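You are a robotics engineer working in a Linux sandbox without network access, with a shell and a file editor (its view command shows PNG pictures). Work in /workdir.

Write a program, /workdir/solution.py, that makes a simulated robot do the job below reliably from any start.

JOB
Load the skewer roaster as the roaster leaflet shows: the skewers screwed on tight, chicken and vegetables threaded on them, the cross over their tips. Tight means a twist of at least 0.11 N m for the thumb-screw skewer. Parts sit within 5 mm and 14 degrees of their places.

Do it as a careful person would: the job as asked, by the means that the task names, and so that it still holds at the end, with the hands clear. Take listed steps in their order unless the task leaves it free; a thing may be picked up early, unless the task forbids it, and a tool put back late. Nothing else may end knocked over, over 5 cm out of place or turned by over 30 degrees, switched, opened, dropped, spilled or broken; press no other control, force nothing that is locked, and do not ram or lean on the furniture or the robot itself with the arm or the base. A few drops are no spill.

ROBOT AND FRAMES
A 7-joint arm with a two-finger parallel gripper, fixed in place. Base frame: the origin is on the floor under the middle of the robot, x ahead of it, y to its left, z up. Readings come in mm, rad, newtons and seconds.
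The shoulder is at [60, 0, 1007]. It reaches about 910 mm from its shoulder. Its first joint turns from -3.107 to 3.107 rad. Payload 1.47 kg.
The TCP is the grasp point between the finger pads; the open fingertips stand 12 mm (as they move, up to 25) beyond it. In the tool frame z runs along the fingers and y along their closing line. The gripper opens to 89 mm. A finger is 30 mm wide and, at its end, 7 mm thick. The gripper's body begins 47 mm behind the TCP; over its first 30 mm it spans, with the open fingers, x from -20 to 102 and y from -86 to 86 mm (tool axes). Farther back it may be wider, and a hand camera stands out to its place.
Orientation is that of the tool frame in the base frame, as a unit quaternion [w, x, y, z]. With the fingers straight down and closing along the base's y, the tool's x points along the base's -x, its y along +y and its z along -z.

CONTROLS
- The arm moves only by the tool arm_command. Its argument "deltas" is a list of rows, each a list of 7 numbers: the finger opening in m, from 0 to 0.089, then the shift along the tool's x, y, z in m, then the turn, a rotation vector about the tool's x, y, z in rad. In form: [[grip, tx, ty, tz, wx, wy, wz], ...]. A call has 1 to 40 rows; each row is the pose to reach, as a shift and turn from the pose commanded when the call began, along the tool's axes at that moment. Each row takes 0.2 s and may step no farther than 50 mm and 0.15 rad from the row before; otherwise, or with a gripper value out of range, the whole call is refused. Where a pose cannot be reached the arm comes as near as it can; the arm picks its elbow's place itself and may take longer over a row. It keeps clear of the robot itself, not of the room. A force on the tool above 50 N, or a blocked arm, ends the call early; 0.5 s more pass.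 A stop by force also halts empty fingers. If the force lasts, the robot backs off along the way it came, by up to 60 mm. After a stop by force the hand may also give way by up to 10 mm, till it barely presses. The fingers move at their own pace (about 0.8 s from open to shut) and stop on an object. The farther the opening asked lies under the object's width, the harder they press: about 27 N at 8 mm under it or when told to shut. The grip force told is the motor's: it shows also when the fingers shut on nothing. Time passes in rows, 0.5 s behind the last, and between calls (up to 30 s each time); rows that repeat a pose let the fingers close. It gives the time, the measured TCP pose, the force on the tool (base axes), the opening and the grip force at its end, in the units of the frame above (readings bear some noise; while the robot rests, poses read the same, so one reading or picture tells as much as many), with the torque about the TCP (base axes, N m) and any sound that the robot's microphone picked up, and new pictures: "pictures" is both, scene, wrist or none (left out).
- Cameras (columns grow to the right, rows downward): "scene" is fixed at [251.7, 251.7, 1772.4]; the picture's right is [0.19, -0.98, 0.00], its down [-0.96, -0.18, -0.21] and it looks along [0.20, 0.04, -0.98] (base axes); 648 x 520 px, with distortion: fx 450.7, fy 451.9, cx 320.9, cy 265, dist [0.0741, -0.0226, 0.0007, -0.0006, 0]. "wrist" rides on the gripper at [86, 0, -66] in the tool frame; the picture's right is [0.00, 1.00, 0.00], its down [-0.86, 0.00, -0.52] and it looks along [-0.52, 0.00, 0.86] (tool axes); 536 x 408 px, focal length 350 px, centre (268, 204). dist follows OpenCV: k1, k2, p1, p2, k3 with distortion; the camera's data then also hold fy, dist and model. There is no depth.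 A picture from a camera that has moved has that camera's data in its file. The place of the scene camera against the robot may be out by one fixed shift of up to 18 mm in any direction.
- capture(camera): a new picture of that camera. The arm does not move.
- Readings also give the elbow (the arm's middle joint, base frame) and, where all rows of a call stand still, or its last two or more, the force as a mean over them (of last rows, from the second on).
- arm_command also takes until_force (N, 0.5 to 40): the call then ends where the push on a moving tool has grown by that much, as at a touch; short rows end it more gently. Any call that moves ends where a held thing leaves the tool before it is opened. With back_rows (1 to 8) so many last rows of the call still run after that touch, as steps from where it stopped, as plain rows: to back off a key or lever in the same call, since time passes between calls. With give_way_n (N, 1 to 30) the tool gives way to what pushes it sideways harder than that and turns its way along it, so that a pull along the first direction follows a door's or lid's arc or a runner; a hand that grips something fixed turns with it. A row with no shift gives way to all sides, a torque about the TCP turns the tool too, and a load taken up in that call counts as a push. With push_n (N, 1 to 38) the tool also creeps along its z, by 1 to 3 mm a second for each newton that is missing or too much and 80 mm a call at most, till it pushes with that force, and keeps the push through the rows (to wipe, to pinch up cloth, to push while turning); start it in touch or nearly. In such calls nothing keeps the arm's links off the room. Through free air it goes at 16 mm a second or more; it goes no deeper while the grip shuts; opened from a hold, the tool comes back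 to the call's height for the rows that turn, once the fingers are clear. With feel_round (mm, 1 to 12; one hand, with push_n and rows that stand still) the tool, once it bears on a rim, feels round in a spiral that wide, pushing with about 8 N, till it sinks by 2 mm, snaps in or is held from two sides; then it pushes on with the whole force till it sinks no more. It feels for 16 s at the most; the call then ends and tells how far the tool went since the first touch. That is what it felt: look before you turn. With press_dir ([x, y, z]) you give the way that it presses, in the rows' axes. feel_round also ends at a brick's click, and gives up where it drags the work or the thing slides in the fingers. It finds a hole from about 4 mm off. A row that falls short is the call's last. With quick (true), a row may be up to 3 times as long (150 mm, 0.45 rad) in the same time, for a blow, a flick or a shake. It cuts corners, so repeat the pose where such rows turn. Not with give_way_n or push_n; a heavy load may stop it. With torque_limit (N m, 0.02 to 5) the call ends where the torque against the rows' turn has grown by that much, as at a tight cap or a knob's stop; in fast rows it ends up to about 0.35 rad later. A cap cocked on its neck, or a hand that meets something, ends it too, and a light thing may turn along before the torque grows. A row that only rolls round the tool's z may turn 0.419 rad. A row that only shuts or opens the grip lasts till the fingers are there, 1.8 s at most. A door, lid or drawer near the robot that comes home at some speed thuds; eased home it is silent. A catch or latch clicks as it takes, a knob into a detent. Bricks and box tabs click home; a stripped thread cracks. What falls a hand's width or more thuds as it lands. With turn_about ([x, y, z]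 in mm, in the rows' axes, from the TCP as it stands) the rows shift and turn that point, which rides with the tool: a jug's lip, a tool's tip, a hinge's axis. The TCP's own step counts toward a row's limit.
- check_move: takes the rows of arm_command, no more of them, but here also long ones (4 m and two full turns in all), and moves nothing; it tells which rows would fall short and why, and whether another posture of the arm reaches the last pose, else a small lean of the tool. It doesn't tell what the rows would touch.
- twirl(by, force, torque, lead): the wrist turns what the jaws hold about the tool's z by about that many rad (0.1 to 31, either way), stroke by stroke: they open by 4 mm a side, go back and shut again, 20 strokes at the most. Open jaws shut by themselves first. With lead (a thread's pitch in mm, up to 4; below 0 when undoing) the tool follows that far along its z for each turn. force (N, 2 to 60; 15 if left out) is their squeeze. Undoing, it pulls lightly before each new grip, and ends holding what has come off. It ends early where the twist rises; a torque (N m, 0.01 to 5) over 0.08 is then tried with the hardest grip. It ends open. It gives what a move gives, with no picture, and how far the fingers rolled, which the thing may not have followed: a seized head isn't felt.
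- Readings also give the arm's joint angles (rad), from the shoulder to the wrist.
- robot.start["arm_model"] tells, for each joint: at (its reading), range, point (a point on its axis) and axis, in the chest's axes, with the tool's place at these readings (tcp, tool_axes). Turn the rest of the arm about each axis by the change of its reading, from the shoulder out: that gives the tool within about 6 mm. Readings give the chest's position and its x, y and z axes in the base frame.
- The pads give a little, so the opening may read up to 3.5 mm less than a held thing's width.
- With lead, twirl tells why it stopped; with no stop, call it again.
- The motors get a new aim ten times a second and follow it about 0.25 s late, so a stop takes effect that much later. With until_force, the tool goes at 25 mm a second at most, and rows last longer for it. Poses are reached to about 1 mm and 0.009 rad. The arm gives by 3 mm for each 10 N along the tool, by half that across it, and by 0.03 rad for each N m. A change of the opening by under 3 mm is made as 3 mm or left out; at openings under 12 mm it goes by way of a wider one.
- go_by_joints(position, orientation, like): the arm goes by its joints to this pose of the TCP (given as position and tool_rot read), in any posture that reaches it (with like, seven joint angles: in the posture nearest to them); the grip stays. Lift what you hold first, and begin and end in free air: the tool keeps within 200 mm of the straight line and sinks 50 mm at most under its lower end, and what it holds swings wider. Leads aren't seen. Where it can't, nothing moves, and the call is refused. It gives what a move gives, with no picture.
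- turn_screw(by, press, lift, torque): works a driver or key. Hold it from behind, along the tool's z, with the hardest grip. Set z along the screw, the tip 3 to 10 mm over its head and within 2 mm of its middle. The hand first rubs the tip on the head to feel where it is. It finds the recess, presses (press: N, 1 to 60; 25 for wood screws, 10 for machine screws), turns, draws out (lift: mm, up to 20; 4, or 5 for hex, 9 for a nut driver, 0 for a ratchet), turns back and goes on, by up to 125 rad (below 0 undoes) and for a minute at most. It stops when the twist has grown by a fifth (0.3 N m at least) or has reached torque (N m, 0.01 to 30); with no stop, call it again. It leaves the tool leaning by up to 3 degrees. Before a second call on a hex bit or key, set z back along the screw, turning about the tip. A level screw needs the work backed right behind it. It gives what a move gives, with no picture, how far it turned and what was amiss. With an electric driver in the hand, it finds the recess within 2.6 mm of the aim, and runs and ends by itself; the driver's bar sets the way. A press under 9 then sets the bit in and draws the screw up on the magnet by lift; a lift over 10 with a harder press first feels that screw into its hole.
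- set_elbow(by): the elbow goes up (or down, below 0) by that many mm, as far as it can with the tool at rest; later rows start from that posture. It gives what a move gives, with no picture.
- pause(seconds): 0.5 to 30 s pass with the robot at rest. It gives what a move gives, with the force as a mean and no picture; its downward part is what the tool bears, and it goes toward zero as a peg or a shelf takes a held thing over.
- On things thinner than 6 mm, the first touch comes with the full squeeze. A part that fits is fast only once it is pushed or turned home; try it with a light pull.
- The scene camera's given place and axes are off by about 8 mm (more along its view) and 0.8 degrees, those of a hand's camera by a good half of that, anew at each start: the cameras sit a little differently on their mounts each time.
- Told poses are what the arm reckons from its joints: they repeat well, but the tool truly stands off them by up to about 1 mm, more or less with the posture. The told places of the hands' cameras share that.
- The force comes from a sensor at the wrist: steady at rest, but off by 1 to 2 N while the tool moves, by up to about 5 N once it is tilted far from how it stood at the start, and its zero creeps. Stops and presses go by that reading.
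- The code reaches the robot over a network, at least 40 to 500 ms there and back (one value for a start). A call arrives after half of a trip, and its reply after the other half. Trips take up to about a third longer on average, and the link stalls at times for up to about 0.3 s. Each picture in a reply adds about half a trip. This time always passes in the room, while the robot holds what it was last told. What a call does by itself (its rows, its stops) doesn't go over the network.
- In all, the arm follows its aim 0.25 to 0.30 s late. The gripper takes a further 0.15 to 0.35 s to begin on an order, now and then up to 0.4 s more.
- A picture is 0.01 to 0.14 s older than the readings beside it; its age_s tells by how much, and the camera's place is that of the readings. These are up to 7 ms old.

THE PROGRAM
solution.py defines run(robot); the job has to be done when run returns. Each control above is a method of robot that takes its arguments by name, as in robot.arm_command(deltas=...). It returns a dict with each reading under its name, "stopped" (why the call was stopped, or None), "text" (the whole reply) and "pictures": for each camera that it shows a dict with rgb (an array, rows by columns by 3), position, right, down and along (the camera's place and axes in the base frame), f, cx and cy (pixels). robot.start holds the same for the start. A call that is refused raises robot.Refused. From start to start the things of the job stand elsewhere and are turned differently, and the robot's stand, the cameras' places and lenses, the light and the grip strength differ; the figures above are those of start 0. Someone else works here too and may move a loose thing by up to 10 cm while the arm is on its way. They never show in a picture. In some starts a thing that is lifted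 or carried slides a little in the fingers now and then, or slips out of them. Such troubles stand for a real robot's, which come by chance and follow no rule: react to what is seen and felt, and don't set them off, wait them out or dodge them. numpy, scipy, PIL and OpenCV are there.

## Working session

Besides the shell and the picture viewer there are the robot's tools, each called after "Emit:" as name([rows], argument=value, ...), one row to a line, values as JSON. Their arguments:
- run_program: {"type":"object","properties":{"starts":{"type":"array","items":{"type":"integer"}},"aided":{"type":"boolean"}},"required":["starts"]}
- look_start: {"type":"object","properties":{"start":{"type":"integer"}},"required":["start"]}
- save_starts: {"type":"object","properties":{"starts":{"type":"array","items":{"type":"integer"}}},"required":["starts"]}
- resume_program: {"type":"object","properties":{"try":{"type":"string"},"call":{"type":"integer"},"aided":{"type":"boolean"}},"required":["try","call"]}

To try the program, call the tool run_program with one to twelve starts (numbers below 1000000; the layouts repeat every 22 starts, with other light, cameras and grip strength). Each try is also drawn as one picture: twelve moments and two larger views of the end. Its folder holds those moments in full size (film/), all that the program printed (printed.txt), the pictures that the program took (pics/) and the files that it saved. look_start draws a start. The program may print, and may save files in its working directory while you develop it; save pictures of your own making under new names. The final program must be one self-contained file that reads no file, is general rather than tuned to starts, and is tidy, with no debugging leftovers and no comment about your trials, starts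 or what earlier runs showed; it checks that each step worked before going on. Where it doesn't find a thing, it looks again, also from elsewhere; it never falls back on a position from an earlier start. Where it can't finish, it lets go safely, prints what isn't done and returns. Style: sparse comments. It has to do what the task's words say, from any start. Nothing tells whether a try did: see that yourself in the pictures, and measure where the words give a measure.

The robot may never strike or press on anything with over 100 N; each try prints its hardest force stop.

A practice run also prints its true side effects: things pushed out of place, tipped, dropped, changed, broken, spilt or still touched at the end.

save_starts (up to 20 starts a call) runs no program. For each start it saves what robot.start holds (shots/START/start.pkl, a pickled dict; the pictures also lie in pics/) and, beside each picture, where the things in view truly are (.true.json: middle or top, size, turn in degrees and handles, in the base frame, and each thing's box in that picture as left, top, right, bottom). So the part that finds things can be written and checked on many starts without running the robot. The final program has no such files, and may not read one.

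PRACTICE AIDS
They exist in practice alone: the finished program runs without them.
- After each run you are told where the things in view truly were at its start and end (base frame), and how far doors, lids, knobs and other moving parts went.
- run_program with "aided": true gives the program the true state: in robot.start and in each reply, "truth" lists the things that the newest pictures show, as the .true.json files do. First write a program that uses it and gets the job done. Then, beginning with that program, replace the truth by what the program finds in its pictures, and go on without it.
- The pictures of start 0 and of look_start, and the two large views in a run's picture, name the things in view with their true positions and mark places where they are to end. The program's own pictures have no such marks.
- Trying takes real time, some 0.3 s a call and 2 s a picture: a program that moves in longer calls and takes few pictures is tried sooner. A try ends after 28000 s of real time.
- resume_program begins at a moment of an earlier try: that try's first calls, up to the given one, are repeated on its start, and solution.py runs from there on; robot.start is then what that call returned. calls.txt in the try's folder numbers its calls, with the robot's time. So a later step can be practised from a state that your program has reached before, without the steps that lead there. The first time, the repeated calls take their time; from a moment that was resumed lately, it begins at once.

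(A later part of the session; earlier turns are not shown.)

```bash
cd /workdir; cat src/f_fallen.py src/g_arm.py
```

```text
# ---------------------------------------------------------------- parts that lie on their side

def lying_height(kind):
    return NUT_R - 2 if kind == "skewer" else FOOD_R


def patch(image, lengthwise, sideways):
    """For each point of a grid, the mean over a rectangle given by two spans in mm from that point."""
    spans = np.round(np.array([lengthwise, sideways]) / LYING_STEP).astype(int)
    size = spans[:, 1] - spans[:, 0] + 1
    return np.roll(cv2.blur(image, size.tolist(), anchor=(0, 0)), -spans[::-1, 0], (0, 1))


def food_rater(view, kind):
    """Rates the points of a grid by how well the piece's colour fills a rectangle of its size there."""
    tint = (view.logs[..., 0] - view.logs[..., 1]) * (-1 if kind == "courgette" else 1)
    tint = np.clip((tint - np.quantile(tint[view.free > 0], 0.88)) / 0.15, 0, 1) * view.free
    half = FOOD_H[kind] / 2

    def rate(grid):
        filled = view.sample(tint, grid)
        return (1.8 * patch(filled, (1 - half, half - 1), (1 - FOOD_R, FOOD_R - 1))
                - 1.3 * patch(filled, (-half - 5, half + 5), (-FOOD_R - 5, FOOD_R + 5)))

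    return rate


def skewer_rater(view):
    """Rates the points of a grid by how clearly the flanks of a rod and the outline of a nut show there."""
    foot, top, tip = np.array([0, NUT_H, SKEWER_H]) - LYING_GRIP
    layers = np.dstack([view.logs[..., ::2], view.free])

    def rate(grid):
        image = view.sample(layers, grid)
        dx, dy = (np.maximum(*cv2.split(np.abs(cv2.Sobel(image, -1, *order)))[:2]) / 8 for order in ((1, 0), (0, 1)))
        along, across = (cv2.dilate(np.clip((a - 2 * b) / 0.06, 0, 1) * image[..., 2], np.ones((3, 3)))
                         for a, b in ((dy, dx), (dx, dy)))

        def sides(start, end, radius):
            return [patch(along, (start, end), (y, y)) for y in (-radius, radius)]

        beyond = np.maximum(np.minimum(*sides(foot - 25, foot - 8, ROD_R)), np.minimum(*sides(tip + 10, tip + 27, ROD_R)))
        rod = np.minimum(*sides(top + 4, tip - 10, ROD_R)) - 0.5 * beyond
        nut = np.minimum(*np.subtract(sides(foot + 3, top - 3, NUT_R), 0.6 * np.array(sides(top + 8, top + 45, NUT_R))))
        ends = np.minimum(*(patch(across, (x - 1, x + 1), (-10, 10)) for x in (foot, top)))
        return np.cbrt(np.maximum(rod, 0) * np.maximum(nut, 0) * (0.25 + ends))

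    return rate


def find_lying(view, kind, centre, half, counter):
    """The best score for a lying part, and the part: where to grip its axis, and the way its top points."""
    rate = skewer_rater(view) if kind == "skewer" else food_rater(view, kind)
    found = []
    for yaw in np.radians(np.arange(0, 360, 3) if kind == "skewer" else np.arange(0, 180, 6)):
        grid = ground(centre, half + 70, LYING_STEP, counter + lying_height(kind) + 2, yaw)
        margin = (slice(int(70 / LYING_STEP), -int(70 / LYING_STEP)),) * 2
        found += [(score, Thing(kind, point, yaw)) for point, score in peaks(rate(grid)[margin], grid[margin], -1, 1, 1)]
    return max(found, key=lambda each: each[0])


# ---------------------------------------------------------------- the arm

class Trouble(Exception):
    """A step did not work."""


class Hopeless(Trouble):
    """A step cannot work."""


class Pose(namedtuple("Pose", "position yaw lean")):
    @property
    def axes(self):
        return attitude(self.yaw, self.lean)

    def shifted(self, shift):
        return self._replace(position=self.position + shift)

    def at_height(self, z):
        return self._replace(position=at(self.position, z))


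def pose_with(local, point, yaw, lean=0.0):
    """The pose that brings a point of the tool to a point of the room."""
    return Pose(point - attitude(yaw, lean) @ local, yaw, lean)


def rolled(pose, start, end):
    """Poses that roll an upright tool from one angle past this pose to another."""
    angles = np.linspace(start, end, int(abs(end - start) / 0.4) + 2)[1:]
    return [pose._replace(yaw=pose.yaw + angle) for angle in angles]


def azimuth(point):
    return bearing(point - SHOULDER)


def twist(pose):
    """About how far the last joint is turned."""
    return wrap(pose.yaw - azimuth(pose.position))


def reachable(pose):
    along = pose.axes[:, 2]
    wrist = pose.position - FLANGE * along - SHOULDER
    wrist -= WRIST_OFFSET * unit(wrist - along * (wrist @ along))
    return 170 < np.linalg.norm(wrist) < REACH and abs(twist(pose)) < TWIST_LIMIT


class Arm:
    def __init__(self, robot):
        self.robot = robot
        self.reading = robot.start
        self.mount = Mount(robot.start)
        self.opening = OPEN
        self.take_measured_pose()

    @property
    def position(self):
        return np.array(self.reading["position"], float)

    @property
    def width(self):
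        return self.reading["gripper_width"]

    @property
    def squeeze(self):
        return self.reading["grip_force"]

    @property
    def pose(self):
        position, axes = self.aim
        return Pose(position, np.arctan2(axes[0, 1], -axes[1, 1]), np.arctan2(axes[2, 0], -axes[2, 2]))

    @property
    def contorted(self):
        """Whether the elbow has swung far out or the wrist has flipped."""
        joints = self.reading["joint angles"]
        return abs(joints[2]) > 1.1 or abs(joints[4]) > 1.6

    def take_measured_pose(self):
        self.aim = self.position, tool_axes(self.reading)

    def send(self, rows, **options):
        try:
            self.reading = self.robot.arm_command(deltas=[list(map(float, row)) for row in rows], **options)
        except self.robot.Refused as refusal:
            raise Trouble(f"a move was refused: {refusal}") from refusal
        return self.reading["stopped"]

    def row(self, pose, opening):
        position, axes = self.aim
        return np.r_[opening / 1000, axes.T @ (pose.position - position) / 1000,
                     Rotation.from_matrix(axes.T @ pose.axes).as_rotvec()]

    def follow(self, poses, openings=None, **options):
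        """Goes through the poses, one to a row; returns why it stopped early, or None."""
        steps = list(zip(poses, openings or [self.opening] * len(poses)))
        while steps:
            rows = []
            for pose, opening in steps[:40]:
                rows.append(self.row(pose, opening))
                if np.linalg.norm(rows[-1][4:]) > 2.7:
                    break
            last, steps = steps[len(rows) - 1][0], steps[len(rows):]
            stopped = self.send(rows, **({} if steps and "pictures" in options else options))
            if stopped:
                self.take_measured_pose()
                return stopped
            self.aim = last.position, last.axes
        return None

    def way_to(self, goal, step=40.0, turn_step=0.13):
        """Poses that swing round the shoulder and keep the last joint within its range."""
        def polar(pose):
            return np.array([apart(pose.position, SHOULDER), azimuth(pose.position), pose.position[2],
                             twist(pose), pose.lean])

        start, end = polar(self.pose), polar(goal)
        wound = -self.reading["joint angles"][6]
        start[3] = wound + wrap(start[3] - wound)
        change = end - start
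        length = np.linalg.norm([change[0], change[1] * max(start[0], end[0]), change[2]])
        count = int(max(length / step, np.hypot(change[1] + change[3], change[4]) / turn_step)) + 1
        return [Pose(at(SHOULDER + r * heading(around), z), around + wrist, lean)
                for r, around, z, wrist, lean in np.linspace(start, end, count + 1)[1:]]

    def go(self, poses, **options):
        """Follows the poses through free air and makes sure that it has arrived."""
        goal = poses[-1]
        for _ in range(3):
            stopped = self.follow(poses + [goal] * 2, **options)
            if stopped:
                raise Trouble("the arm was stopped: " + stopped)
            turned = Rotation.from_matrix(goal.axes.T @ tool_axes(self.reading)).magnitude()
            if np.abs(goal.position - self.position).max() < 0.85 and turned < 0.011:
                return
            note('redo', self.position - goal.position, turned)  # dev
            self.take_measured_pose()
            poses = self.way_to(goal)
        if np.linalg.norm(goal.position - self.position) > 3:
            raise Trouble("a pose is out of reach")

    def move(self, goal, step=40.0, **options):
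        self.go(self.way_to(goal, step), **options)

    def feel(self, goal, step, force, **options):
        """Moves until the tool meets something; tells whether it did."""
        stopped = self.follow(self.way_to(goal, step) + [goal], until_force=force, **options)
        if stopped and "force" not in stopped:
            raise Trouble("the arm was stopped: " + stopped)
        return bool(stopped)

    def sink(self, z, step):
        """Lowers the tool, which gives way sideways; tells whether it got down to z freely."""
        touched = self.feel(self.pose.at_height(z), step, 4, give_way_n=2)
        self.take_measured_pose()
        return not touched

    def straighten(self):
        """Brings the elbow back over the arm, high above the counter."""
        around, wrist = azimuth(self.position), np.clip(-self.reading["joint angles"][6], -2, 2)
        pose = Pose(at(SHOULDER + 380 * heading(around), SHOULDER[2] + 60), around + wrist, 0.0)
        x, y, z, w = Rotation.from_matrix(pose.axes).as_quat()
        with suppress(Trouble):
            self.move(pose)
        try:
            self.reading = self.robot.go_by_joints(position=pose.position.tolist(), orientation=[w, x, y, z],
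                                                   like=[around, -0.3, 0, 2.0, 0, 1.4, -wrist])
        except self.robot.Refused:
            return
        self.take_measured_pose()

    def rest(self, rows, **options):
        return self.send([[self.opening / 1000, 0, 0, 0, 0, 0, 0]] * rows, **options)

    def grip(self, opening):
        self.opening = opening
        self.rest(3)

    def view(self):
        """The picture that came with the last move, or a new one."""
        if "wrist" not in (self.reading.get("pictures") or {}):
            self.rest(1, pictures="wrist")
        return View(self.reading, self.mount)

    def force(self):
        return np.array(self.reading.get("mean force", self.reading["force"]))
```

```bash
cd /workdir; cat src/h_room.py
```

```text
def refine(thing, views):
    """Fits a thing to all its views; the last must still show it in place."""
    if thing.kind == "skewer":
        result = fit_skewer(views, thing.foot)
        last = fit(views[-1:], lambda view, x: rod_outline(view, x) + nut_outline(view, x), result.x, 0.1, (2,))
        better = thing._replace(foot=result.x)
    elif thing.kind == "cross":
        result = fit_cross(views, np.r_[thing.foot + PLATE_H * UP, thing.yaw])
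        last = fit_cross(views[-1:], result.x)
        better = thing._replace(foot=result.x[:3] - PLATE_H * UP, yaw=result.x[3])
    else:
        rise = (FOOD_H[thing.kind] - HOLE_SUNK) * UP
        result = fit_hole(views, thing.foot + rise, (2, 2, 2))
        last = fit_hole(views[-1:], result.x, (1, 1, 0.01))
        better = thing._replace(foot=result.x - rise, yaw=hole_yaw(views, result.x))
    note('refine', better.foot - thing.foot, result.support, last.support, last.seen)  # dev
    if last.support < 0.5:
        raise Trouble(f"the {thing.kind} has moved")
    return better


def fit_held(view, thing, sliding):
    """Fits a part in the fingers, mainly sideways or only downward; returns the support and the part."""
    downward = (0.01, 0.01, 5)
    if thing.kind == "cross":
        result = fit([view], lambda view, x: plate_outline(x[:3], turn(x[4] * view.tool[:, 1]) @ turn(x[3] * UP)),
                     np.r_[thing.foot + PLATE_H * UP, thing.yaw, 0], (3, 3, 3, 0.05, 0.05), (10, 4, 2))
        return result.support, Thing("cross", result.x[:3] - PLATE_H * UP, result.x[3])
    if thing.kind == "skewer":
        result = fit([view], lambda view, x: rod_outline(view, x, high=66) + nut_outline(view, x),
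                     thing.foot, downward if sliding else (3, 3, 0.01), (12, 4, 2))
        return result.support, thing._replace(foot=result.x)
    rise = (FOOD_H[thing.kind] - HOLE_SUNK) * UP
    result = fit_hole([view], thing.foot + rise, downward if sliding else (0.6, 0.6, 1))
    return result.support, thing._replace(foot=result.x - rise)


# ---------------------------------------------------------------- clearance

def slab(xs, ys, z):
    return [[x, y, z] for x in xs for y in ys]


def hand_points(opening):
    """Points on the underside of the hand, in the tool frame."""
    half, tip, points = opening / 2, fingertip(opening), []
    for back, thickness in ((0, 0), (0, 7), (14, 12), (28, 18), (40, 40)):
        points += slab((-15, -5, 5, 15), (-half - thickness, half + thickness), tip - back)
    points += slab(np.linspace(-20, 102, 9), np.linspace(-86, 86, 13), -47)
    points += slab(np.linspace(-48, 125, 10), np.linspace(-86, 86, 10), -85)
    points += slab(np.linspace(-55, 55, 7), np.linspace(-55, 55, 7), -150)
    return np.array(points)


def cylinders(kind):
    """Radius and height of the upright cylinders that hold a thing."""
    if kind in FOOD_H:
        return [(FOOD_R + 1.5, FOOD_H[kind])]
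    return [(NUT_R, NUT_H), (ROD_R, SKEWER_H)] if kind == "skewer" else [(ARM_LENGTH + 1, PLATE_H), (16, CROSS_H)]


def posts(thing):
    return [(*thing.foot[:2], radius, thing.foot[2] + height) for radius, height in cylinders(thing.kind)]


def rim_posts(dish):
    return [(x, y, 6, z) for x, y, z in circle(dish[:3] + (RIM_Z + RIM_BEAD) * UP, RIM_R - 3, 56).points]


def leaflet_posts(foot, back):
    return [(*(foot + side * heading(back + QUARTER) + share * LEAFLET_DEPTH * heading(back))[:2], 20,
             foot[2] + share * LEAFLET_TOP + 10)
            for side in np.linspace(10 - LEAFLET_HALF, LEAFLET_HALF - 10, 15) for share in np.linspace(0.1, 1, 7)]


def gaps(pose, points, obstacles):
    """How far each point of the tool is beside each obstacle, and how far above it."""
    world, obstacles = pose.position + points @ pose.axes.T, np.array(obstacles)
    beside = np.linalg.norm(world[:, None, :2] - obstacles[:, :2], axis=2) - obstacles[:, 2]
    return beside, world[:, 2:] - obstacles[:, 3]


def clearance(pose, points, obstacles):
    return np.maximum(*gaps(pose, points, obstacles)).min() if len(obstacles) else np.inf


def clear_height(pose, points, obstacles):
    """The least height at which the tool passes well over what lies under this pose."""
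    beside, above = gaps(pose, points, obstacles)
    return pose.position[2] + 18 - above[beside < 22].min()
```

```bash
cd /workdir; head -c 29000 src/i_job.py
```

```text
# ---------------------------------------------------------------- the job

# A part in the hand: as it stood, the grasp, and its foot in the tool frame.
Held = namedtuple("Held", "thing grasp foot")
NUT_GRIP, NUT_LEAN, NUT_SWEEP = np.array([-5.0, 0.0, 15.0]), -0.36, 0.55
STROKE, TIGHT, TRIES = 5.0, 0.15, 8
APPROACH = {"skewer": 24.0, "cross": 40.0, "chicken": 47.0, "pepper": 47.0, "courgette": 47.0}
NEEDED = {"skewer": 4, "cross": 1, "chicken": 8, "pepper": 2, "courgette": 2}
LEAN_RANGE = (-0.45, 1.1)
GRIP = {"skewer": 0.0, "cross": 0.0, "chicken": 34.5, "pepper": 35.0, "courgette": 32.5}


def grasp_pose(thing, yaw, lean):
    """Puts the fingers' end edge on the part's axis, at a height that suits the part."""
    height = {"skewer": SKEWER_H - 38, "cross": 16, "chicken": 12}.get(thing.kind, 3.5)
    off_centre = -min(10.0, 25 * lean) if thing.kind in FOOD_H else 0.0
    tip = fingertip(36 if thing.kind in FOOD_H else 20)
    height += (15 + off_centre) * np.sin(lean)
    return pose_with(np.array([off_centre, 0, tip]), thing.foot + height * UP, yaw, lean)


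class Job:
    def __init__(self, robot):
        self.robot, self.arm = robot, Arm(robot)
        self.dish = self.back = self.held = self.dropped = None
        self.stacks, self.fallen = [[] for _ in range(4)], set()
        self.things, self.stock, self.leaflet, self.bumps = [], [], [], []

    # What stands where

    @property
    def counter(self):
        return COUNTER_GUESS if self.dish is None else self.dish[2]

    def stack_height(self, stud):
        return WASHER_Z + sum(FOOD_H.get(kind, NUT_H) for kind in self.stacks[stud])

    def stack_posts(self, stud):
        place, stack = studs(self.dish)[stud], self.stacks[stud]
        if not stack:
            return [(*place[:2], WASHER_R, place[2] + STUD_Z)]
        return [(*place[:2], ROD_R, place[2] + TIP_Z),
                (*place[:2], FOOD_R + 1.5 if stack[1:] else NUT_R, place[2] + self.stack_height(stud))]

    def obstacles(self, but=None):
        """Upright cylinders to keep clear of; rods are widened, or they would fit between the hand's points."""
        if self.dish is None:
            return []
        found = [post for thing in self.things if thing is not but for post in posts(thing)]
        found += [post for stud in range(4) for post in self.stack_posts(stud)]
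        return [(x, y, max(radius, 14), top) for x, y, radius, top in found] + rim_posts(self.dish) + self.leaflet

    def tool_points(self):
        points = [hand_points(self.arm.opening)]
        if self.held:
            for radius, height in cylinders(self.held.thing.kind):
                rings = [circle(0, 0.4 * radius, 16), circle(0, radius, 16), circle(height * UP, radius, 8)]
                points += [self.held.foot + ring.points @ self.held.grasp.axes for ring in rings]
        return np.concatenate(points)

    # Moving and looking

    def travel(self, goal, **options):
        """Rises, crosses as low as the things on the way allow, and comes down on the goal."""
        arm, points = self.arm, self.tool_points()
        obstacles = self.obstacles() + [(0, 0, 1e4, self.counter + 20)]
        way = [arm.pose] + arm.way_to(goal, 28)
        heights = np.array([max(pose.position[2], clear_height(pose, points, obstacles)) for pose in way])
        rows = np.arange(len(way))
        heights = (heights - 25 * np.abs(rows[:, None] - rows)).max(1)

        def plumb(pose, start, end):
            return [pose.at_height(z) for z in np.linspace(start, end, int(np.ceil(abs(end - start) / 20)) + 1)[1:]]

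        arm.go(plumb(way[0], way[0].position[2], heights[0])
               + [pose.at_height(z) for pose, z in zip(way[1:], heights[1:])]
               + plumb(way[-1], heights[-1], goal.position[2]), **options)

    def viewpoint(self, point, distance, yaw, lean=0.0):
        """A free pose within reach, as near as can be to the one asked, whose camera looks at the point."""
        mount, points, obstacles = self.arm.mount, self.tool_points(), self.obstacles()
        changes = product(np.arange(-3, 3.1, 0.2), np.arange(0, 1.11, 0.1), (0, 30, 60, 100, 150))
        for more_yaw, more_lean, farther in sorted(changes, key=lambda change: np.abs(change) @ [1, 1.5, 0.005]):
            target = mount.place + (distance + farther) * mount.axes[:, 2]
            pose = pose_with(target, point, yaw + more_yaw, lean + more_lean)
            if reachable(pose) and clearance(pose, points, obstacles) > 15:
                return pose
        raise Trouble("a place cannot be looked at")

    def look_at(self, point, distance, yaw, lean=0.0):
        self.travel(self.viewpoint(point, distance, yaw, lean), pictures="wrist")
        return self.view()

    def view(self):
        """The latest view, with a held part masked out."""
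        view = self.arm.view()
        if self.held:
            foot = view.world(self.held.foot)
            for radius, height in cylinders(self.held.thing.kind):
                view.hide(np.concatenate([circle(foot + z * UP, radius + 2, 12).points for z in (-3, height)]))
        return view

    def look_around(self, point, distance, twists, lean=0.0):
        """Views of a point from several sides, beginning with the side that the camera is on."""
        twists = sorted(twists, reverse=bool(self.arm.reading["joint angles"][6] < 0))
        return [self.look_at(point, distance, azimuth(point) + each, lean) for each in twists]

    def unwind(self):
        if self.arm.contorted and not self.held:
            with suppress(Trouble):
                self.travel(self.viewpoint(self.dish[:3], 380, self.arm.pose.yaw))
            self.arm.straighten()

    # Finding things

    def dish_candidates(self):
        ahead = at(SHOULDER + [450, 0, 0], self.counter)
        scene = Picture(self.robot.start["pictures"]["scene"])
        for picture in (View(self.robot.start, self.arm.mount), scene):
            place, score = find_rim(picture, self.counter, ahead, 500)
            if score > 0.25:
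                yield at(place, self.counter)
        for around in (0, 0.7, -0.7, 1.4, -1.4):
            spot = at(SHOULDER + 520 * heading(around), self.counter)
            place, score = find_rim(self.look_at(spot, 450, around + 1.5, 0.3), self.counter, spot, 350)
            if score > 0.25:
                yield at(place, self.counter)

    def find_dish(self):
        self.arm.straighten()
        for centre in self.dish_candidates():
            side = -np.sign(self.arm.reading["joint angles"][6]) or 1
            views = [self.look_at(centre, distance, azimuth(centre) + side * wrist, lean)
                     for distance, wrist, lean in ((330, 1.8, 0), (300, 0.6, 0.45), (260, -0.6, 0), (260, -1.8, 0))]
            place, _ = find_rim(views[0], self.counter, centre, 130)
            dish = calibrate(views, self.arm.mount, at(place, self.counter))
            note('dish', dish, self.arm.mount.true_place - self.arm.mount.place)  # dev
            if dish.support > 0.8:
                self.dish = dish.x
                return
        raise Trouble("the dish was not found")

    def roaster_outline(self, view, dish):
        edges = rim_outline(view, dish)
        for stud, place in enumerate(studs(dish)):
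            if self.stacks[stud]:
                edges += rod_outline(view, place, low=self.stack_height(stud) + 4, high=TIP_Z - 7, count=12)
            else:
                edges += washer_outline(view, place)
        return edges

    def track_dish(self, view):
        """Refits the dish to a view from nearby; tells whether it is still about there."""
        dish = fit([view], self.roaster_outline, self.dish, (3, 3, 0.3, 0.03), (6, 3, 2))
        note('track', dish.x - self.dish, dish.support, dish.seen)  # dev
        if dish.support < 0.5 or dish.seen < 30 or np.abs(studs(dish.x) - studs(self.dish)).max() > 3:
            return False
        self.dish = np.r_[dish.x[:2], self.counter, dish.x[3]]
        return True

    def find_dish_again(self):
        with suppress(Trouble):
            self.travel(self.arm.pose.at_height(self.counter + 260))
        views = self.look_around(self.dish[:3], 400, (-0.7, 0.7), 0.2)
        place, _ = find_rim(views[-1], self.counter, self.dish, 150)
        slack = (10, 10, 0.3, 0.2)
        x = fit(views, rim_outline, np.r_[place[:2], self.dish[2:]], slack, (10, 4)).x
        fits = [fit(views, self.roaster_outline, x + [0, 0, 0, yaw], slack, (6, 3, 2)) for yaw in np.arange(-0.75, 0.8, 0.125)]
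        dish = max(fits, key=lambda each: each.support)
        note('dish again', dish.x - self.dish, dish.support)  # dev
        if dish.support < 0.6:
            raise Trouble("the dish is lost")
        self.dish = np.r_[dish.x[:2], self.counter, dish.x[3]]

    def register(self, views, centre, half, kind=None):
        """Adds the loose things that the views show to the known ones; returns them."""
        seen = locate_food(views, centre, half, self.counter)
        if kind in (None, "skewer") and not all(self.stacks):
            seen += locate_skewers(views, centre, half, self.counter)
        if kind in (None, "cross"):
            seen += locate_cross(views, centre, half, self.counter)
        seen = [thing for thing in seen if all(apart(thing.foot, place) > 15 for place in studs(self.dish))]
        self.things = seen + [old for old in self.things if all(
            apart(old.foot, new.foot) > 20 and not old.kind == new.kind == "cross" for new in seen)]
        return seen

    def survey(self, spot, distance=400, lean=0.25):
        self.unwind()
        self.arm.opening = OPEN
        views = self.look_around(spot, distance, (-1.7, 0, 1.7), lean)
        seen = self.register(views, spot, 0.7 * distance)
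        note('survey', spot, [t.kind[:2] for t in seen])  # dev
        return views

    def spots(self):
        around = azimuth(self.dish[:3]) if self.back is None else self.back
        spots = [self.dish[:3] + distance * heading(around + side * angle) for distance, angle in
                 ((290, QUARTER), (380, 1.0), (450, 1.75), (60, np.pi)) for side in (1, -1)]
        return spots[:-1]

    def take_stock(self):
        centre = self.dish[:3]
        left, right = self.spots()[:2]
        behind = centre + 150 * heading(azimuth(centre))
        views = self.survey(left) + [self.look_at(behind, 470, azimuth(centre) + 2.4, 0.1)] + self.survey(right)
        foot, back, score = find_leaflet(views, centre, azimuth(centre))
        if score < 0.55:
            views += self.look_around(behind, 520, (-2.0, 2.0), 0.2)
            foot, back, score = find_leaflet(views, centre, azimuth(centre))
        note('leaflet', foot, back, score)  # dev
        self.stock = list(self.things)
        self.back = back if score > 0.4 else azimuth(centre)
        if score > 0.4:
            self.leaflet = leaflet_posts(foot, back)

    # Taking things

    def best_grasp(self, thing):
        """The cost and the pose of the freest and most upright grasp within reach."""
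        points, obstacles = hand_points(APPROACH[thing.kind]), self.obstacles(but=thing)
        options = [(np.inf, None)]
        for off_square in np.arange(24) * np.pi / 12:
            yaw = thing.yaw + off_square
            cost = sum(60 * np.cos(yaw - bump.yaw) ** 2 for bump in self.bumps_at(thing))
            if thing.kind in ("chicken", "pepper"):
                cost += 25 * abs(np.sin(2 * off_square))
            for lean in np.arange(0, 0.91, 0.05):
                pose = grasp_pose(thing, yaw, lean)
                if reachable(pose) and reachable(pose.shifted(50 * UP)):
                    room = clearance(pose, points, obstacles)
                    if room > -3:
                        options.append((cost + 60 * lean + 2 * abs(twist(pose)) + 4 * max(10 - room, 0), pose))
                    if room > 10:
                        break
        return min(options, key=lambda option: option[0])

    def bumps_at(self, thing):
        """The grasps on this thing in which the fingers came down on something."""
        return [bump for bump in self.bumps if apart(bump.position, thing.foot) < 25]

    def choose(self, kind):
        """The handiest known thing of a kind; looks round the counter if there is none."""
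        if self.dropped:
            dropped, self.dropped = self.dropped, None
            self.fallen.add(dropped.kind)
            self.search(dropped.kind, dropped.foot, 330, 0.1)
        spots = iter(self.spots())
        while True:
            options = [(self.best_grasp(thing)[0] + apart(thing.foot, self.dish) / 15
                        - 1000 * (apart(thing.foot, self.dish) < RIM_R), thing)
                       for thing in self.things if thing.kind == kind]
            cost, thing = min(options, key=lambda option: option[0], default=(np.inf, None))
            if cost < np.inf:
                return thing
            spot = next(spots, None)
            if spot is None:
                raise Hopeless(f"no {kind} was found within reach")
            self.search(kind, spot, 400, 0.25)

    def confirm(self, thing, views):
        """The thing as these views show it."""
        self.things = [other for other in self.things if other is not thing]
        seen = self.register(views, thing.foot, 130, thing.kind)
        near = [other for other in seen if other.kind == thing.kind and apart(other.foot, thing.foot) < 12]
        if not near:
            raise Trouble(f"the {thing.kind} is not where it was")
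        return near[0]

    def take(self, thing):
        arm, kind = self.arm, thing.kind
        self.unwind()
        arm.opening = OPEN
        middle = thing.foot + cylinders(kind)[-1][1] / 2 * UP
        views = self.look_around(middle, 200 if kind in FOOD_H else 260, (-0.7, 0.7))
        thing = self.confirm(thing, views)
        grasp = self.best_grasp(thing)[1]
        if grasp is None:
            raise Trouble(f"the {kind} cannot be grasped")
        arm.opening = APPROACH[kind]
        self.travel(grasp.shifted(45 * UP), pictures="wrist")
        self.things = [other for other in self.things if other is not thing]
        thing = refine(thing, views + [self.view()])
        self.things.append(thing)
        grasp = grasp_pose(thing, grasp.yaw, grasp.lean)
        note('take', thing.foot, 'twist', twist(grasp), 'lean', grasp.lean, 'room', clearance(grasp, hand_points(APPROACH[kind]), self.obstacles(but=thing)), truth_error(thing))  # dev
        touched = arm.feel(grasp, 5, 5)
        if np.linalg.norm(arm.position - grasp.position) > (9 if self.bumps_at(thing) else 5):
            self.bumps.append(grasp.shifted(thing.foot - grasp.position))
            raise Trouble(f"the fingers do not get down round the {kind}")
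        if touched:
            arm.move(arm.pose.shifted(2 * UP))
        self.shut_on(kind)
        note('grip', arm.width, arm.squeeze, arm.position - grasp.position)  # dev
        self.things.pop()
        self.held = Held(thing, grasp, (thing.foot - arm.position) @ tool_axes(arm.reading))
        self.check_grip()
        self.in_hand(arm.view())
        arm.move(grasp.shifted(8 * UP), 4)
        self.check_grip()

    def fetch(self, kind):
        """Takes a part; one that may stand tilted after a fall, or a skewer held askew, is first set down anew."""
        self.take(self.choose(kind))
        thing, grasp, _ = self.held
        strayed = kind in self.fallen and all(apart(thing.foot, place) > 8 for place in self.level_places(kind))
        if strayed or kind == "skewer" and grasp.lean > 0:
            self.take(self.put_back())

    def shut_on(self, kind):
        self.arm.grip(GRIP[kind])
        if kind in FOOD_H and self.arm.squeeze < 2.5:
            self.arm.grip(GRIP[kind] - 3)

    def holding(self):
        kind, width = self.held.thing.kind, self.arm.width
        if kind in FOOD_H:
            return self.arm.squeeze > 1
        return abs(width - 2 * (ROD_R if kind == "skewer" else KNOB_R)) < (2.5 if kind == "skewer" else 4)

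    def check_grip(self):
        if not self.holding():
            raise Trouble(f"the {self.held.thing.kind} is not in the fingers")

    def in_hand(self, view, sliding=False):
        """Measures where the held part is, or only how far it has slid down; returns by how much that is off."""
        thing, grasp, local = self.held
        foot, yaw = view.world(local), thing.yaw + self.arm.pose.yaw - grasp.yaw
        fits = [fit_held(view, Thing(thing.kind, foot - drop * UP, yaw), sliding) for drop in (0, 7, 14)[:1 + 2 * sliding]]
        support, now = max(fits, key=lambda each: each[0] - np.linalg.norm(each[1].foot - foot) / 100)
        note('in hand', int(sliding), view.local(now.foot) - local, np.array([f[0] for f in fits]), 'grip', self.arm.width, self.arm.squeeze, truth_in_hand(view, thing.kind, now.foot))  # dev
        if support < 0.4:
            return np.inf
        self.held = Held(thing._replace(yaw=thing.yaw + now.yaw - yaw), grasp, view.local(now.foot))
        return np.linalg.norm(now.foot - foot)

    def carrying(self, foot, yaw):
        """The pose that has the held part stand upright at foot, with the tool at this yaw."""
        return pose_with(self.held.foot, foot, yaw, self.held.grasp.lean)

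    def let_go(self):
        arm, kind = self.arm, self.held.thing.kind
        arm.grip(APPROACH[kind])
        self.held = None
        arm.move(arm.pose.shifted(50 * UP), 15)

    def level_places(self, kind):
        places = [thing.foot for thing in self.stock if thing.kind == kind]
        return places + [self.dish[:3] + DISH_FLOOR * UP] * (kind == "skewer")

    def free_place(self):
        """The handiest level place with room for the held part, and the tool's yaw there."""
        thing = self.held.thing
        places = [(0, place) for place in self.level_places(thing.kind)] + [(40, thing.foot)]
        points, obstacles = self.tool_points(), self.obstacles()
        options = []
        for cost, place in places:
            for wrist in np.arange(-2.4, 2.5, 0.3):
                pose = self.carrying(place, azimuth(place) + wrist)
                if reachable(pose) and reachable(pose.shifted(60 * UP)):
                    tight = max(12 - clearance(pose, points, obstacles), 0)
                    options.append((cost + 6 * tight + apart(place, self.dish) / 10 + 8 * abs(wrist), place, pose.yaw))
        if not options:
            raise Trouble(f"there is no place to set the {thing.kind} down")
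        return min(options, key=lambda option: option[0])[1:]

    def put_back(self):
        arm, (thing, grasp, local) = self.arm, self.held
        place, yaw = self.free_place()
        self.travel(self.carrying(place + 18 * UP, yaw))
        if arm.feel(self.carrying(place - 14 * UP, yaw), 1, 3):
            arm.move(arm.pose.shifted(UP))
        thing = Thing(thing.kind, at(arm.position + tool_axes(arm.reading) @ local, place[2]), thing.yaw + yaw - grasp.yaw)
        self.let_go()
        self.things.append(thing)
        return thing

    def hover(self, pose_for):
        """Brings the held part over its place, and measures both from there."""
        for _ in range(3):
            self.travel(pose_for(), pictures="wrist")
            self.check_grip()
            if self.track_dish(self.view()):
                return self.in_hand(self.arm.view(), sliding=True)
            self.find_dish_again()
        raise Trouble("the dish does not stay in place")

    # Parts that have fallen over

    def missing(self, kind):
        placed = sum(stack.count(kind) for stack in self.stacks)
        return placed + sum(thing.kind == kind for thing in self.things) < NEEDED[kind]

    def search(self, kind, spot, distance, lean):
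        """Surveys a spot, and stands up a part of this kind that lies there."""
        views = self.survey(spot, distance, lean)
        for _ in range(3):
            part = self.find_fallen(kind, views, spot, 0.6 * distance) if kind != "cross" and self.missing(kind) else None
            plan = part and self.lying_grasp(part)
            if not plan:
                return
            spot, distance = self.stand_up(part, *plan), 300
            views = self.survey(spot, distance, 0.1)

    def best_lying(self, kind, views, centre, half):
        """The best score for a lying part in these views, once the known things are masked out."""
        for x, y, radius, top in self.obstacles():
            if kind != "skewer" or top > self.counter + 45:
                for view in views:
                    view.hide(np.concatenate([circle(np.array([x, y, z]), radius, 12).points for z in (self.counter, top)]))
        return max((find_lying(view, kind, centre, half, self.counter) for view in views), key=lambda each: each[0])

    def find_fallen(self, kind, views, centre, half):
        for _ in range(3):
            score, part = self.best_lying(kind, views, centre, half)
            note('lying', score, part)  # dev
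            if score < (0.78 if kind == "skewer" else 0.45):
                break
            self.register(self.look_around(part.foot, 260, (-0.7, 0.7)), part.foot, 130, kind)
            above = self.look_at(part.foot, 240, self.arm.pose.yaw, 0.55)
            score, near = self.best_lying(kind, [above], part.foot, 30)
            note('lying close', score, near)  # dev
            if score > 0.58 and (kind != "skewer" or abs(wrap(near.yaw - part.yaw)) < 0.4):
                return near
            for view in views:
                view.hide(circle(part.foot, 25, 12).points)
        return None

    def lying_grasp(self, part):
        """The grasp across a lying part that lets it swing furthest upright, and the lean after that swing."""
        swing, least = (1.65, 1.25) if part.kind == "skewer" else (1.3, 1.05)
        points, obstacles = hand_points(APPROACH[part.kind] + 3), self.obstacles()
        options = []
        for side in (1, -1):
            for lean in np.linspace(*LEAN_RANGE, 32):
                pose = pose_with(np.array([0, 0, fingertip(30) - 9]), part.foot, part.yaw + (side < 0) * np.pi, lean)
                pose = pose.shifted(max(self.counter + 6 - (pose.position + points @ pose.axes.T)[:, 2].min(), 0) * UP)
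                room = clearance(pose, points, obstacles)
                if room > -3 and reachable(pose) and reachable(pose.shifted(50 * UP)):
                    for way in (side,) if part.kind == "skewer" else (1, -1):
                        end = np.clip(lean + way * swing, *LEAN_RANGE)
                        merit = abs(end - lean) if abs(end - lean) > least else -abs(lean - 0.3) / 10
                        options.append((merit + min(room, 6) / 40 - abs(lean) / 100, pose, end if merit > 0 else lean))
        note('lying grasp', len(options), max(options, key=lambda option: option[0], default=None))  # dev
        return max(options, key=lambda option: option[0])[1:] if options else None

    def stand_up(self, part, grasp, lean):
        """Swings a lying part upright, or with no change of lean only brings it nearer; returns its new place."""
        arm, kind = self.arm, part.kind
        arm.opening = APPROACH[kind] + 3
        self.travel(grasp.shifted(45 * UP))
        if arm.feel(grasp.shifted(-5 * UP if kind == "skewer" else 0), 3, 4):
            arm.move(arm.pose.shifted(1.5 * UP))
        self.shut_on(kind)
        height = lying_height(kind) if lean == grasp.lean else FOOD_H.get(kind, 2 * LYING_GRIP) / 2
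        foot = (part.foot - arm.position) @ tool_axes(arm.reading) - height * UP @ attitude(0, lean)
        self.held = Held(part._replace(foot=at(part.foot, self.counter + TRAY_FLOOR)), grasp._replace(lean=lean), foot)
        note('lying grip', arm.width, arm.squeeze, arm.position - grasp.position)  # dev
        self.check_grip()
        arm.move(arm.pose.shifted(45 * UP), 10)
        self.check_grip()
        place = self.put_back().foot
        self.travel(self.viewpoint(place, 300, arm.pose.yaw))
        self.things.pop()
        return place

    # Skewers

    def nut_pose(self, stud, yaw):
        return pose_with(NUT_GRIP, studs(self.dish)[stud] + (WASHER_Z + NUT_H - 4) * UP, yaw, NUT_LEAN)

    def nut_yaw(self, stud, others):
        """The yaw to begin tightening at, and how much room the hand has through the turn."""
        outward, places = self.dish[3] + stud * QUARTER, studs(self.dish)
        obstacles = self.leaflet + [post for thing in self.things if thing.kind != "skewer" for post in posts(thing)]
        obstacles += [post for other in others for post in posts(Thing("skewer", places[other] + WASHER_Z * UP, 0))]
        options = [(-np.inf, outward)]
        for change in np.arange(-3.1, 3.2, 0.1):
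            poses = [self.nut_pose(stud, outward + change + each) for each in (NUT_SWEEP / 2, 0, -NUT_SWEEP / 2)]
            if all(reachable(pose) and reachable(pose.shifted(115 * UP)) for pose in poses):
                room = min(clearance(pose, hand_points(40), obstacles) for pose in poses)
                options.append((min(room, 15) - 2 * abs(change), poses[0].yaw))
        return max(options)

    def skewer_order(self):
        """The order of the studs that leaves the hand most room at each nut; far from the skewers first."""
        rooms = {}

        def merit(order):
            for k, stud in enumerate(order):
                key = stud, frozenset(order[:k])
                if key not in rooms:
                    rooms[key] = self.nut_yaw(*key)[0]
            worst = min(rooms[stud, frozenset(order[:k])] for k, stud in enumerate(order))
            return min(worst, 8) + sum(k * places[stud] @ right for k, stud in enumerate(order)) / 200

        places, right = studs(self.dish) - self.dish[:3], heading(self.back - QUARTER)
        return max(permutations(range(4)), key=merit)

    def screw_on(self, stud):
        yaw = azimuth(studs(self.dish)[stud]) + STROKE / 2

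        def over_stud(height):
            return self.carrying(studs(self.dish)[stud] + (STUD_Z + height) * UP, yaw)

        if not (self.dropped and self.shows_rod(stud)):
            self.fetch("skewer")
            self.hover(lambda: over_stud(20))
            if not self.catch_thread(over_stud):
                if self.hover(lambda: over_stud(20)) > 1.5 or not self.catch_thread(over_stud):
                    raise Trouble("the thread does not catch")
            self.arm.grip(14.0)
        self.held = self.dropped = None
        self.stacks[stud] = ["skewer"]

    def shows_rod(self, stud):
        foot = studs(self.dish)[stud] + STUD_Z * UP
        views = self.look_around(foot + 40 * UP, 300, (-1.0, 0, 1.0))
        return any(score > 0.7 for _, score in find_rods(views, foot, 3, foot[2]))

    def catch_thread(self, over_stud):
        """Sets the nut on the stud, turns it once, and pulls lightly to see whether it holds."""
        arm = self.arm
        arm.move(over_stud(12), 6)
        touched = arm.feel(over_stud(3), 2, 4) or arm.feel(over_stud(-5), 0.7, 2.5)
        note('stud', touched, arm.position - over_stud(0).position, self.held.foot)  # dev
        if not touched:
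            raise Trouble("the nut does not meet the stud")
        start = over_stud(0).at_height(arm.position[2] - 0.5)
        arm.follow([start] + rolled(start, 0, -STROKE) + rolled(start, -STROKE, -STROKE) * 2)
        before = arm.force()
        arm.feel(arm.pose.shifted(3 * UP), 0.7, 5)
        risen = arm.position[2] - start.position[2]
        note('pull', risen, before, arm.force())  # dev
        return risen < 1.7

    def run_down(self, stud):
        """Spins the skewer down by its rod, which slips in the fingers once the nut is seated."""
        arm, half = self.arm, STROKE / 2
        place = studs(self.dish)[stud]
        middle = grasp_pose(Thing("skewer", place + (STUD_Z - 1) * UP, 0), azimuth(place), 0.0)
        if np.linalg.norm(arm.position - middle.position) > 15:
            arm.opening = APPROACH["skewer"]
            self.travel(middle.shifted(50 * UP))
        arm.move(middle, 10)
        for _ in range(int((STUD_Z - WASHER_Z) / PITCH * 2 * np.pi / STROKE) + 1):
            lower = middle.shifted(-UP)
            back, forth = rolled(middle, 0, half), rolled(lower, half, -half)
            parts = ((back, 14.0), (back[-1:], 0.0), (rolled(lower, half, half) + forth, 0.0),
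                     (forth[-1:], 14.0), (rolled(lower, -half, 0), 14.0))
            stopped = arm.follow([pose for poses, _ in parts for pose in poses],
                                 [opening for poses, opening in parts for _ in poses])
            if stopped:
                raise Trouble("the arm was stopped: " + stopped)
            middle = lower
        arm.grip(APPROACH["skewer"])
        arm.move(arm.pose.shifted(50 * UP), 15)

    def torque_on_nut(self, stud, readings):
        """The clockwise torque that the sensor shows about the stud, as a mean of some readings."""
        values = []
        for _ in range(readings):
            s
```

```bash
cd /workdir; tail -c +28700 src/i_job.py
```

```text
r
        arm.grip(APPROACH["skewer"])
        arm.move(arm.pose.shifted(50 * UP), 15)

    def torque_on_nut(self, stud, readings):
        """The clockwise torque that the sensor shows about the stud, as a mean of some readings."""
        values = []
        for _ in range(readings):
            self.arm.rest(1)
            lever = (self.arm.position - studs(self.dish)[stud]) / 1000
            values.append(self.arm.reading["torque"][2] + np.cross(lever, self.arm.force())[2])
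        return np.mean(values)

    def tighten(self, stud):
        arm = self.arm
        arm.opening = 40.0
        for _ in range(3):
            room, yaw = self.nut_yaw(stud, [other for other in range(4) if other != stud and self.stacks[other]])
            if room < -6:
                raise Trouble("there is no room to grip the nut")
            self.travel(self.nut_pose(stud, yaw).shifted(115 * UP), pictures="wrist")
            if self.track_dish(self.view()):
                break
            self.find_dish_again()
        else:
            raise Trouble("the dish does not stay in place")
        arm.move(self.nut_pose(stud, yaw).shifted(115 * UP))
        tight = any(self.turn_nut(stud, yaw) for _ in range(8))
        arm.move(arm.pose.shifted(115 * UP), 20)
        if not tight:
            raise Trouble("the skewer is not tight")

    def turn_nut(self, stud, yaw):
        """One pull on the nut; tells whether it has come tight."""
        arm = self.arm
        if arm.feel(self.nut_pose(stud, yaw), 5, 5):
            raise Trouble("the fingers met something over the nut")
        zero = self.torque_on_nut(stud, 3)
        arm.grip(0.0)
        if abs(arm.width - 2 * NUT_R) > 3.5:
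            raise Trouble("the nut is not in the fingers")
        torque, past = 0.0, 0
        log = []  # dev
        for turned in np.linspace(0, NUT_SWEEP, 8)[1:]:
            arm.follow([self.nut_pose(stud, yaw - turned)])
            if torque < TIGHT:
                torque = self.torque_on_nut(stud, 1) - zero
                if torque > TIGHT - 0.02:
                    torque = (torque + 2 * (self.torque_on_nut(stud, 2) - zero)) / 3
                log.append(round(torque, 3))  # dev
            else:
                past += 1
                if past == 2:
                    break
        arm.grip(40.0)
        creep = max(self.torque_on_nut(stud, 3) - zero, 0)
        note('tighten', twist(arm.pose), turned, np.array(log), 'zero', zero, 'creep', creep)  # dev
        return torque >= TIGHT and torque - creep >= TIGHT - 0.025

    # Food

    def placing_yaw(self, foot, part_yaw):
        """The tool's yaw that sets the held part square with part_yaw, with most room."""
        thing, grasp, _ = self.held
        points = hand_points(APPROACH[thing.kind])
        obstacles = [post for post in self.obstacles() if apart(post, foot) > 5]
        options = []
        for yaw in grasp.yaw + part_yaw - thing.yaw + QUARTER * np.arange(4):
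            pose = self.carrying(foot, yaw)
            if reachable(pose) and reachable(pose.at_height(self.counter + TIP_Z + 70)):
                options.append((min(clearance(pose, points, obstacles), 8) - 2 * abs(twist(pose)), yaw))
        if not options:
            raise Trouble(f"the {thing.kind}'s place is out of reach")
        return max(options)[1]

    def slip_on(self, pose_at, seat, lowest):
        """Lowers the held part over the tips; pose_at(height) has its foot that far over them."""
        arm = self.arm

        def sink(height, step):
            return arm.sink(pose_at(height).position[2], step)

        for ahead in (0, -3, 3):
            if ahead and self.hover(lambda: pose_at(32)) > 3:
                break
            arm.move(pose_at(3).shifted(ahead * heading(pose_at(0).yaw)), 10)
            if sink(-11, 1) or sink(-11, 1):
                fast = max(lowest, seat + 4)
                if fast < -13 and not (sink(fast, 3) or sink(fast, 2)):
                    break
                if lowest < fast:
                    sink(lowest, 1)
                note('down', arm.position - pose_at(seat).position, 'lowest', lowest - seat, 'twist', twist(arm.pose))  # dev
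                return
            note('blocked', ahead, arm.position - pose_at(0).position)  # dev
        raise Trouble(f"the {self.held.thing.kind} does not go down over the tip")

    def release_on(self, pose_at, seat, lowest):
        """Slips the held part on, takes any sideways strain off it, and lets go."""
        arm, unloaded = self.arm, self.arm.force()
        try:
            self.slip_on(pose_at, seat, lowest)
            strain = at(arm.force() - unloaded, 0)
            if np.linalg.norm(strain) > 1.5:
                arm.follow([arm.pose.shifted(1.3 * unit(strain))] * 2)
                note('strain', strain, arm.force() - unloaded)  # dev
        except Trouble:
            if self.holding():
                raise
        self.let_go()

    def thread(self, stud, kind):
        arm = self.arm
        self.fetch(kind)
        seat = self.stack_height(stud) - TIP_Z
        yaw = self.placing_yaw(studs(self.dish)[stud] + (TIP_Z + max(seat, -60)) * UP, self.dish[3] + QUARTER / 2)

        def over_tip(height):
            return self.carrying(studs(self.dish)[stud] + (TIP_Z + height) * UP, yaw)

        self.hover(lambda: over_tip(32))
        points, rods = hand_points(GRIP[kind]), [self.stack_posts(each)[0] for each in range(4)]
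        body = points[points[:, 2] < -40]
        tips = [(x, y, 10, top) for x, y, _, top in rods]
        lowest = next((height for height in np.arange(seat - 4, -11) if clearance(over_tip(height), body, tips) > 2.5), -11)
        self.release_on(over_tip, seat, lowest)
        self.stacks[stud].append(kind)
        top = studs(self.dish)[stud] + self.stack_height(stud) * UP
        view = self.look_at(top, 230, yaw)
        shows = food_kind(view.sample(view.rgb, top_face(top)))
        if shows != kind:
            self.stacks[stud].pop()
            self.dropped = Thing(kind, self.dish[:3], 0.0)
            raise Trouble(f"the {kind} does not show on its skewer")

    # The cross

    def cap(self):
        self.fetch("cross")
        seat = self.stack_height(0) - TIP_Z
        first = self.placing_yaw(self.dish[:3] + (TIP_Z + seat) * UP, self.dish[3])

        def over_tips(height):
            thing, grasp, _ = self.held
            yaw = first + wrap(grasp.yaw + self.dish[3] - thing.yaw - first, QUARTER)
            return self.carrying(self.dish[:3] + (TIP_Z + height) * UP, yaw)

        self.hover(lambda: over_tips(20))
        self.release_on(over_tips, seat, seat + 1.5)
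        self.arm.opening = OPEN
        views = self.look_around(self.dish[:3] + 100 * UP, 260, (-0.8, 0.8))
        goal = self.dish + [0, 0, self.stack_height(0) + PLATE_H, 0]
        cross = fit_cross(views, goal)
        note('cross', cross.x[:4] - goal, cross.x[4:], cross.support)  # dev
        if cross.support < 0.5 or np.abs(cross.x[:3] - goal[:3]).max() > 4:
            self.dropped = Thing("cross", self.dish[:3], 0.0)
            raise Trouble("the cross does not sit on the skewers")

    # The whole

    def recover(self):
        """Leaves the hand empty and over the things."""
        arm = self.arm
        for _ in range(2):
            if self.held and self.holding():
                with suppress(Trouble):
                    self.put_back()
        if self.held:
            self.dropped = Thing(self.held.thing.kind, at(arm.position, self.counter), 0.0)
            self.held = None
        if arm.opening < arm.width + 4:
            arm.grip(min(arm.width + 10, OPEN))
        for _ in range(2):
            with suppress(Trouble):
                return arm.move(arm.pose.at_height(max(arm.position[2], self.counter + 175)), 20)

    def attempt(self, step, *arguments):
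        for failures in range(TRIES):
            try:
                checkpoint(self, step.__name__, arguments)  # dev
                if failures and self.dish is not None:
                    self.find_dish_again()
                return step(*arguments)
            except Trouble as trouble:
                note('TROUBLE', trouble)  # dev
                self.recover()
                if isinstance(trouble, Hopeless) or failures == TRIES - 1:
                    raise

    def find_everything(self):
        self.attempt(self.find_dish)
        self.attempt(self.take_stock)

    def fit_skewers(self):
        for stud in self.skewer_order():
            for step in (self.screw_on, self.run_down, self.tighten):
                self.attempt(step, stud)

    def thread_chicken(self):
        for stud in range(4):
            self.attempt(self.thread, stud, "chicken")

    def thread_vegetables(self):
        front_right = int(round(wrap(self.back - 1.5 * QUARTER - self.dish[3]) / QUARTER))
        for stud in range(4):
            self.attempt(self.thread, stud, "courgette" if (stud - front_right) % 2 else "pepper")

    def fit_cross(self):
        self.attempt(self.cap)


def run(robot):
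    job = Job(robot)
    steps = [("finding the parts", job.find_everything), ("the skewers", job.fit_skewers),
             ("the first chicken", job.thread_chicken), ("the vegetables", job.thread_vegetables),
             ("the second chicken", job.thread_chicken), ("the cross", job.fit_cross)]
    for index, (_, step) in enumerate(steps):
        try:
            step()
        except Trouble as trouble:
            print(f"Stopped, since {trouble}. Not done: {', '.join(name for name, _ in steps[index:])}.")
            return
    print("The roaster is loaded.")
```

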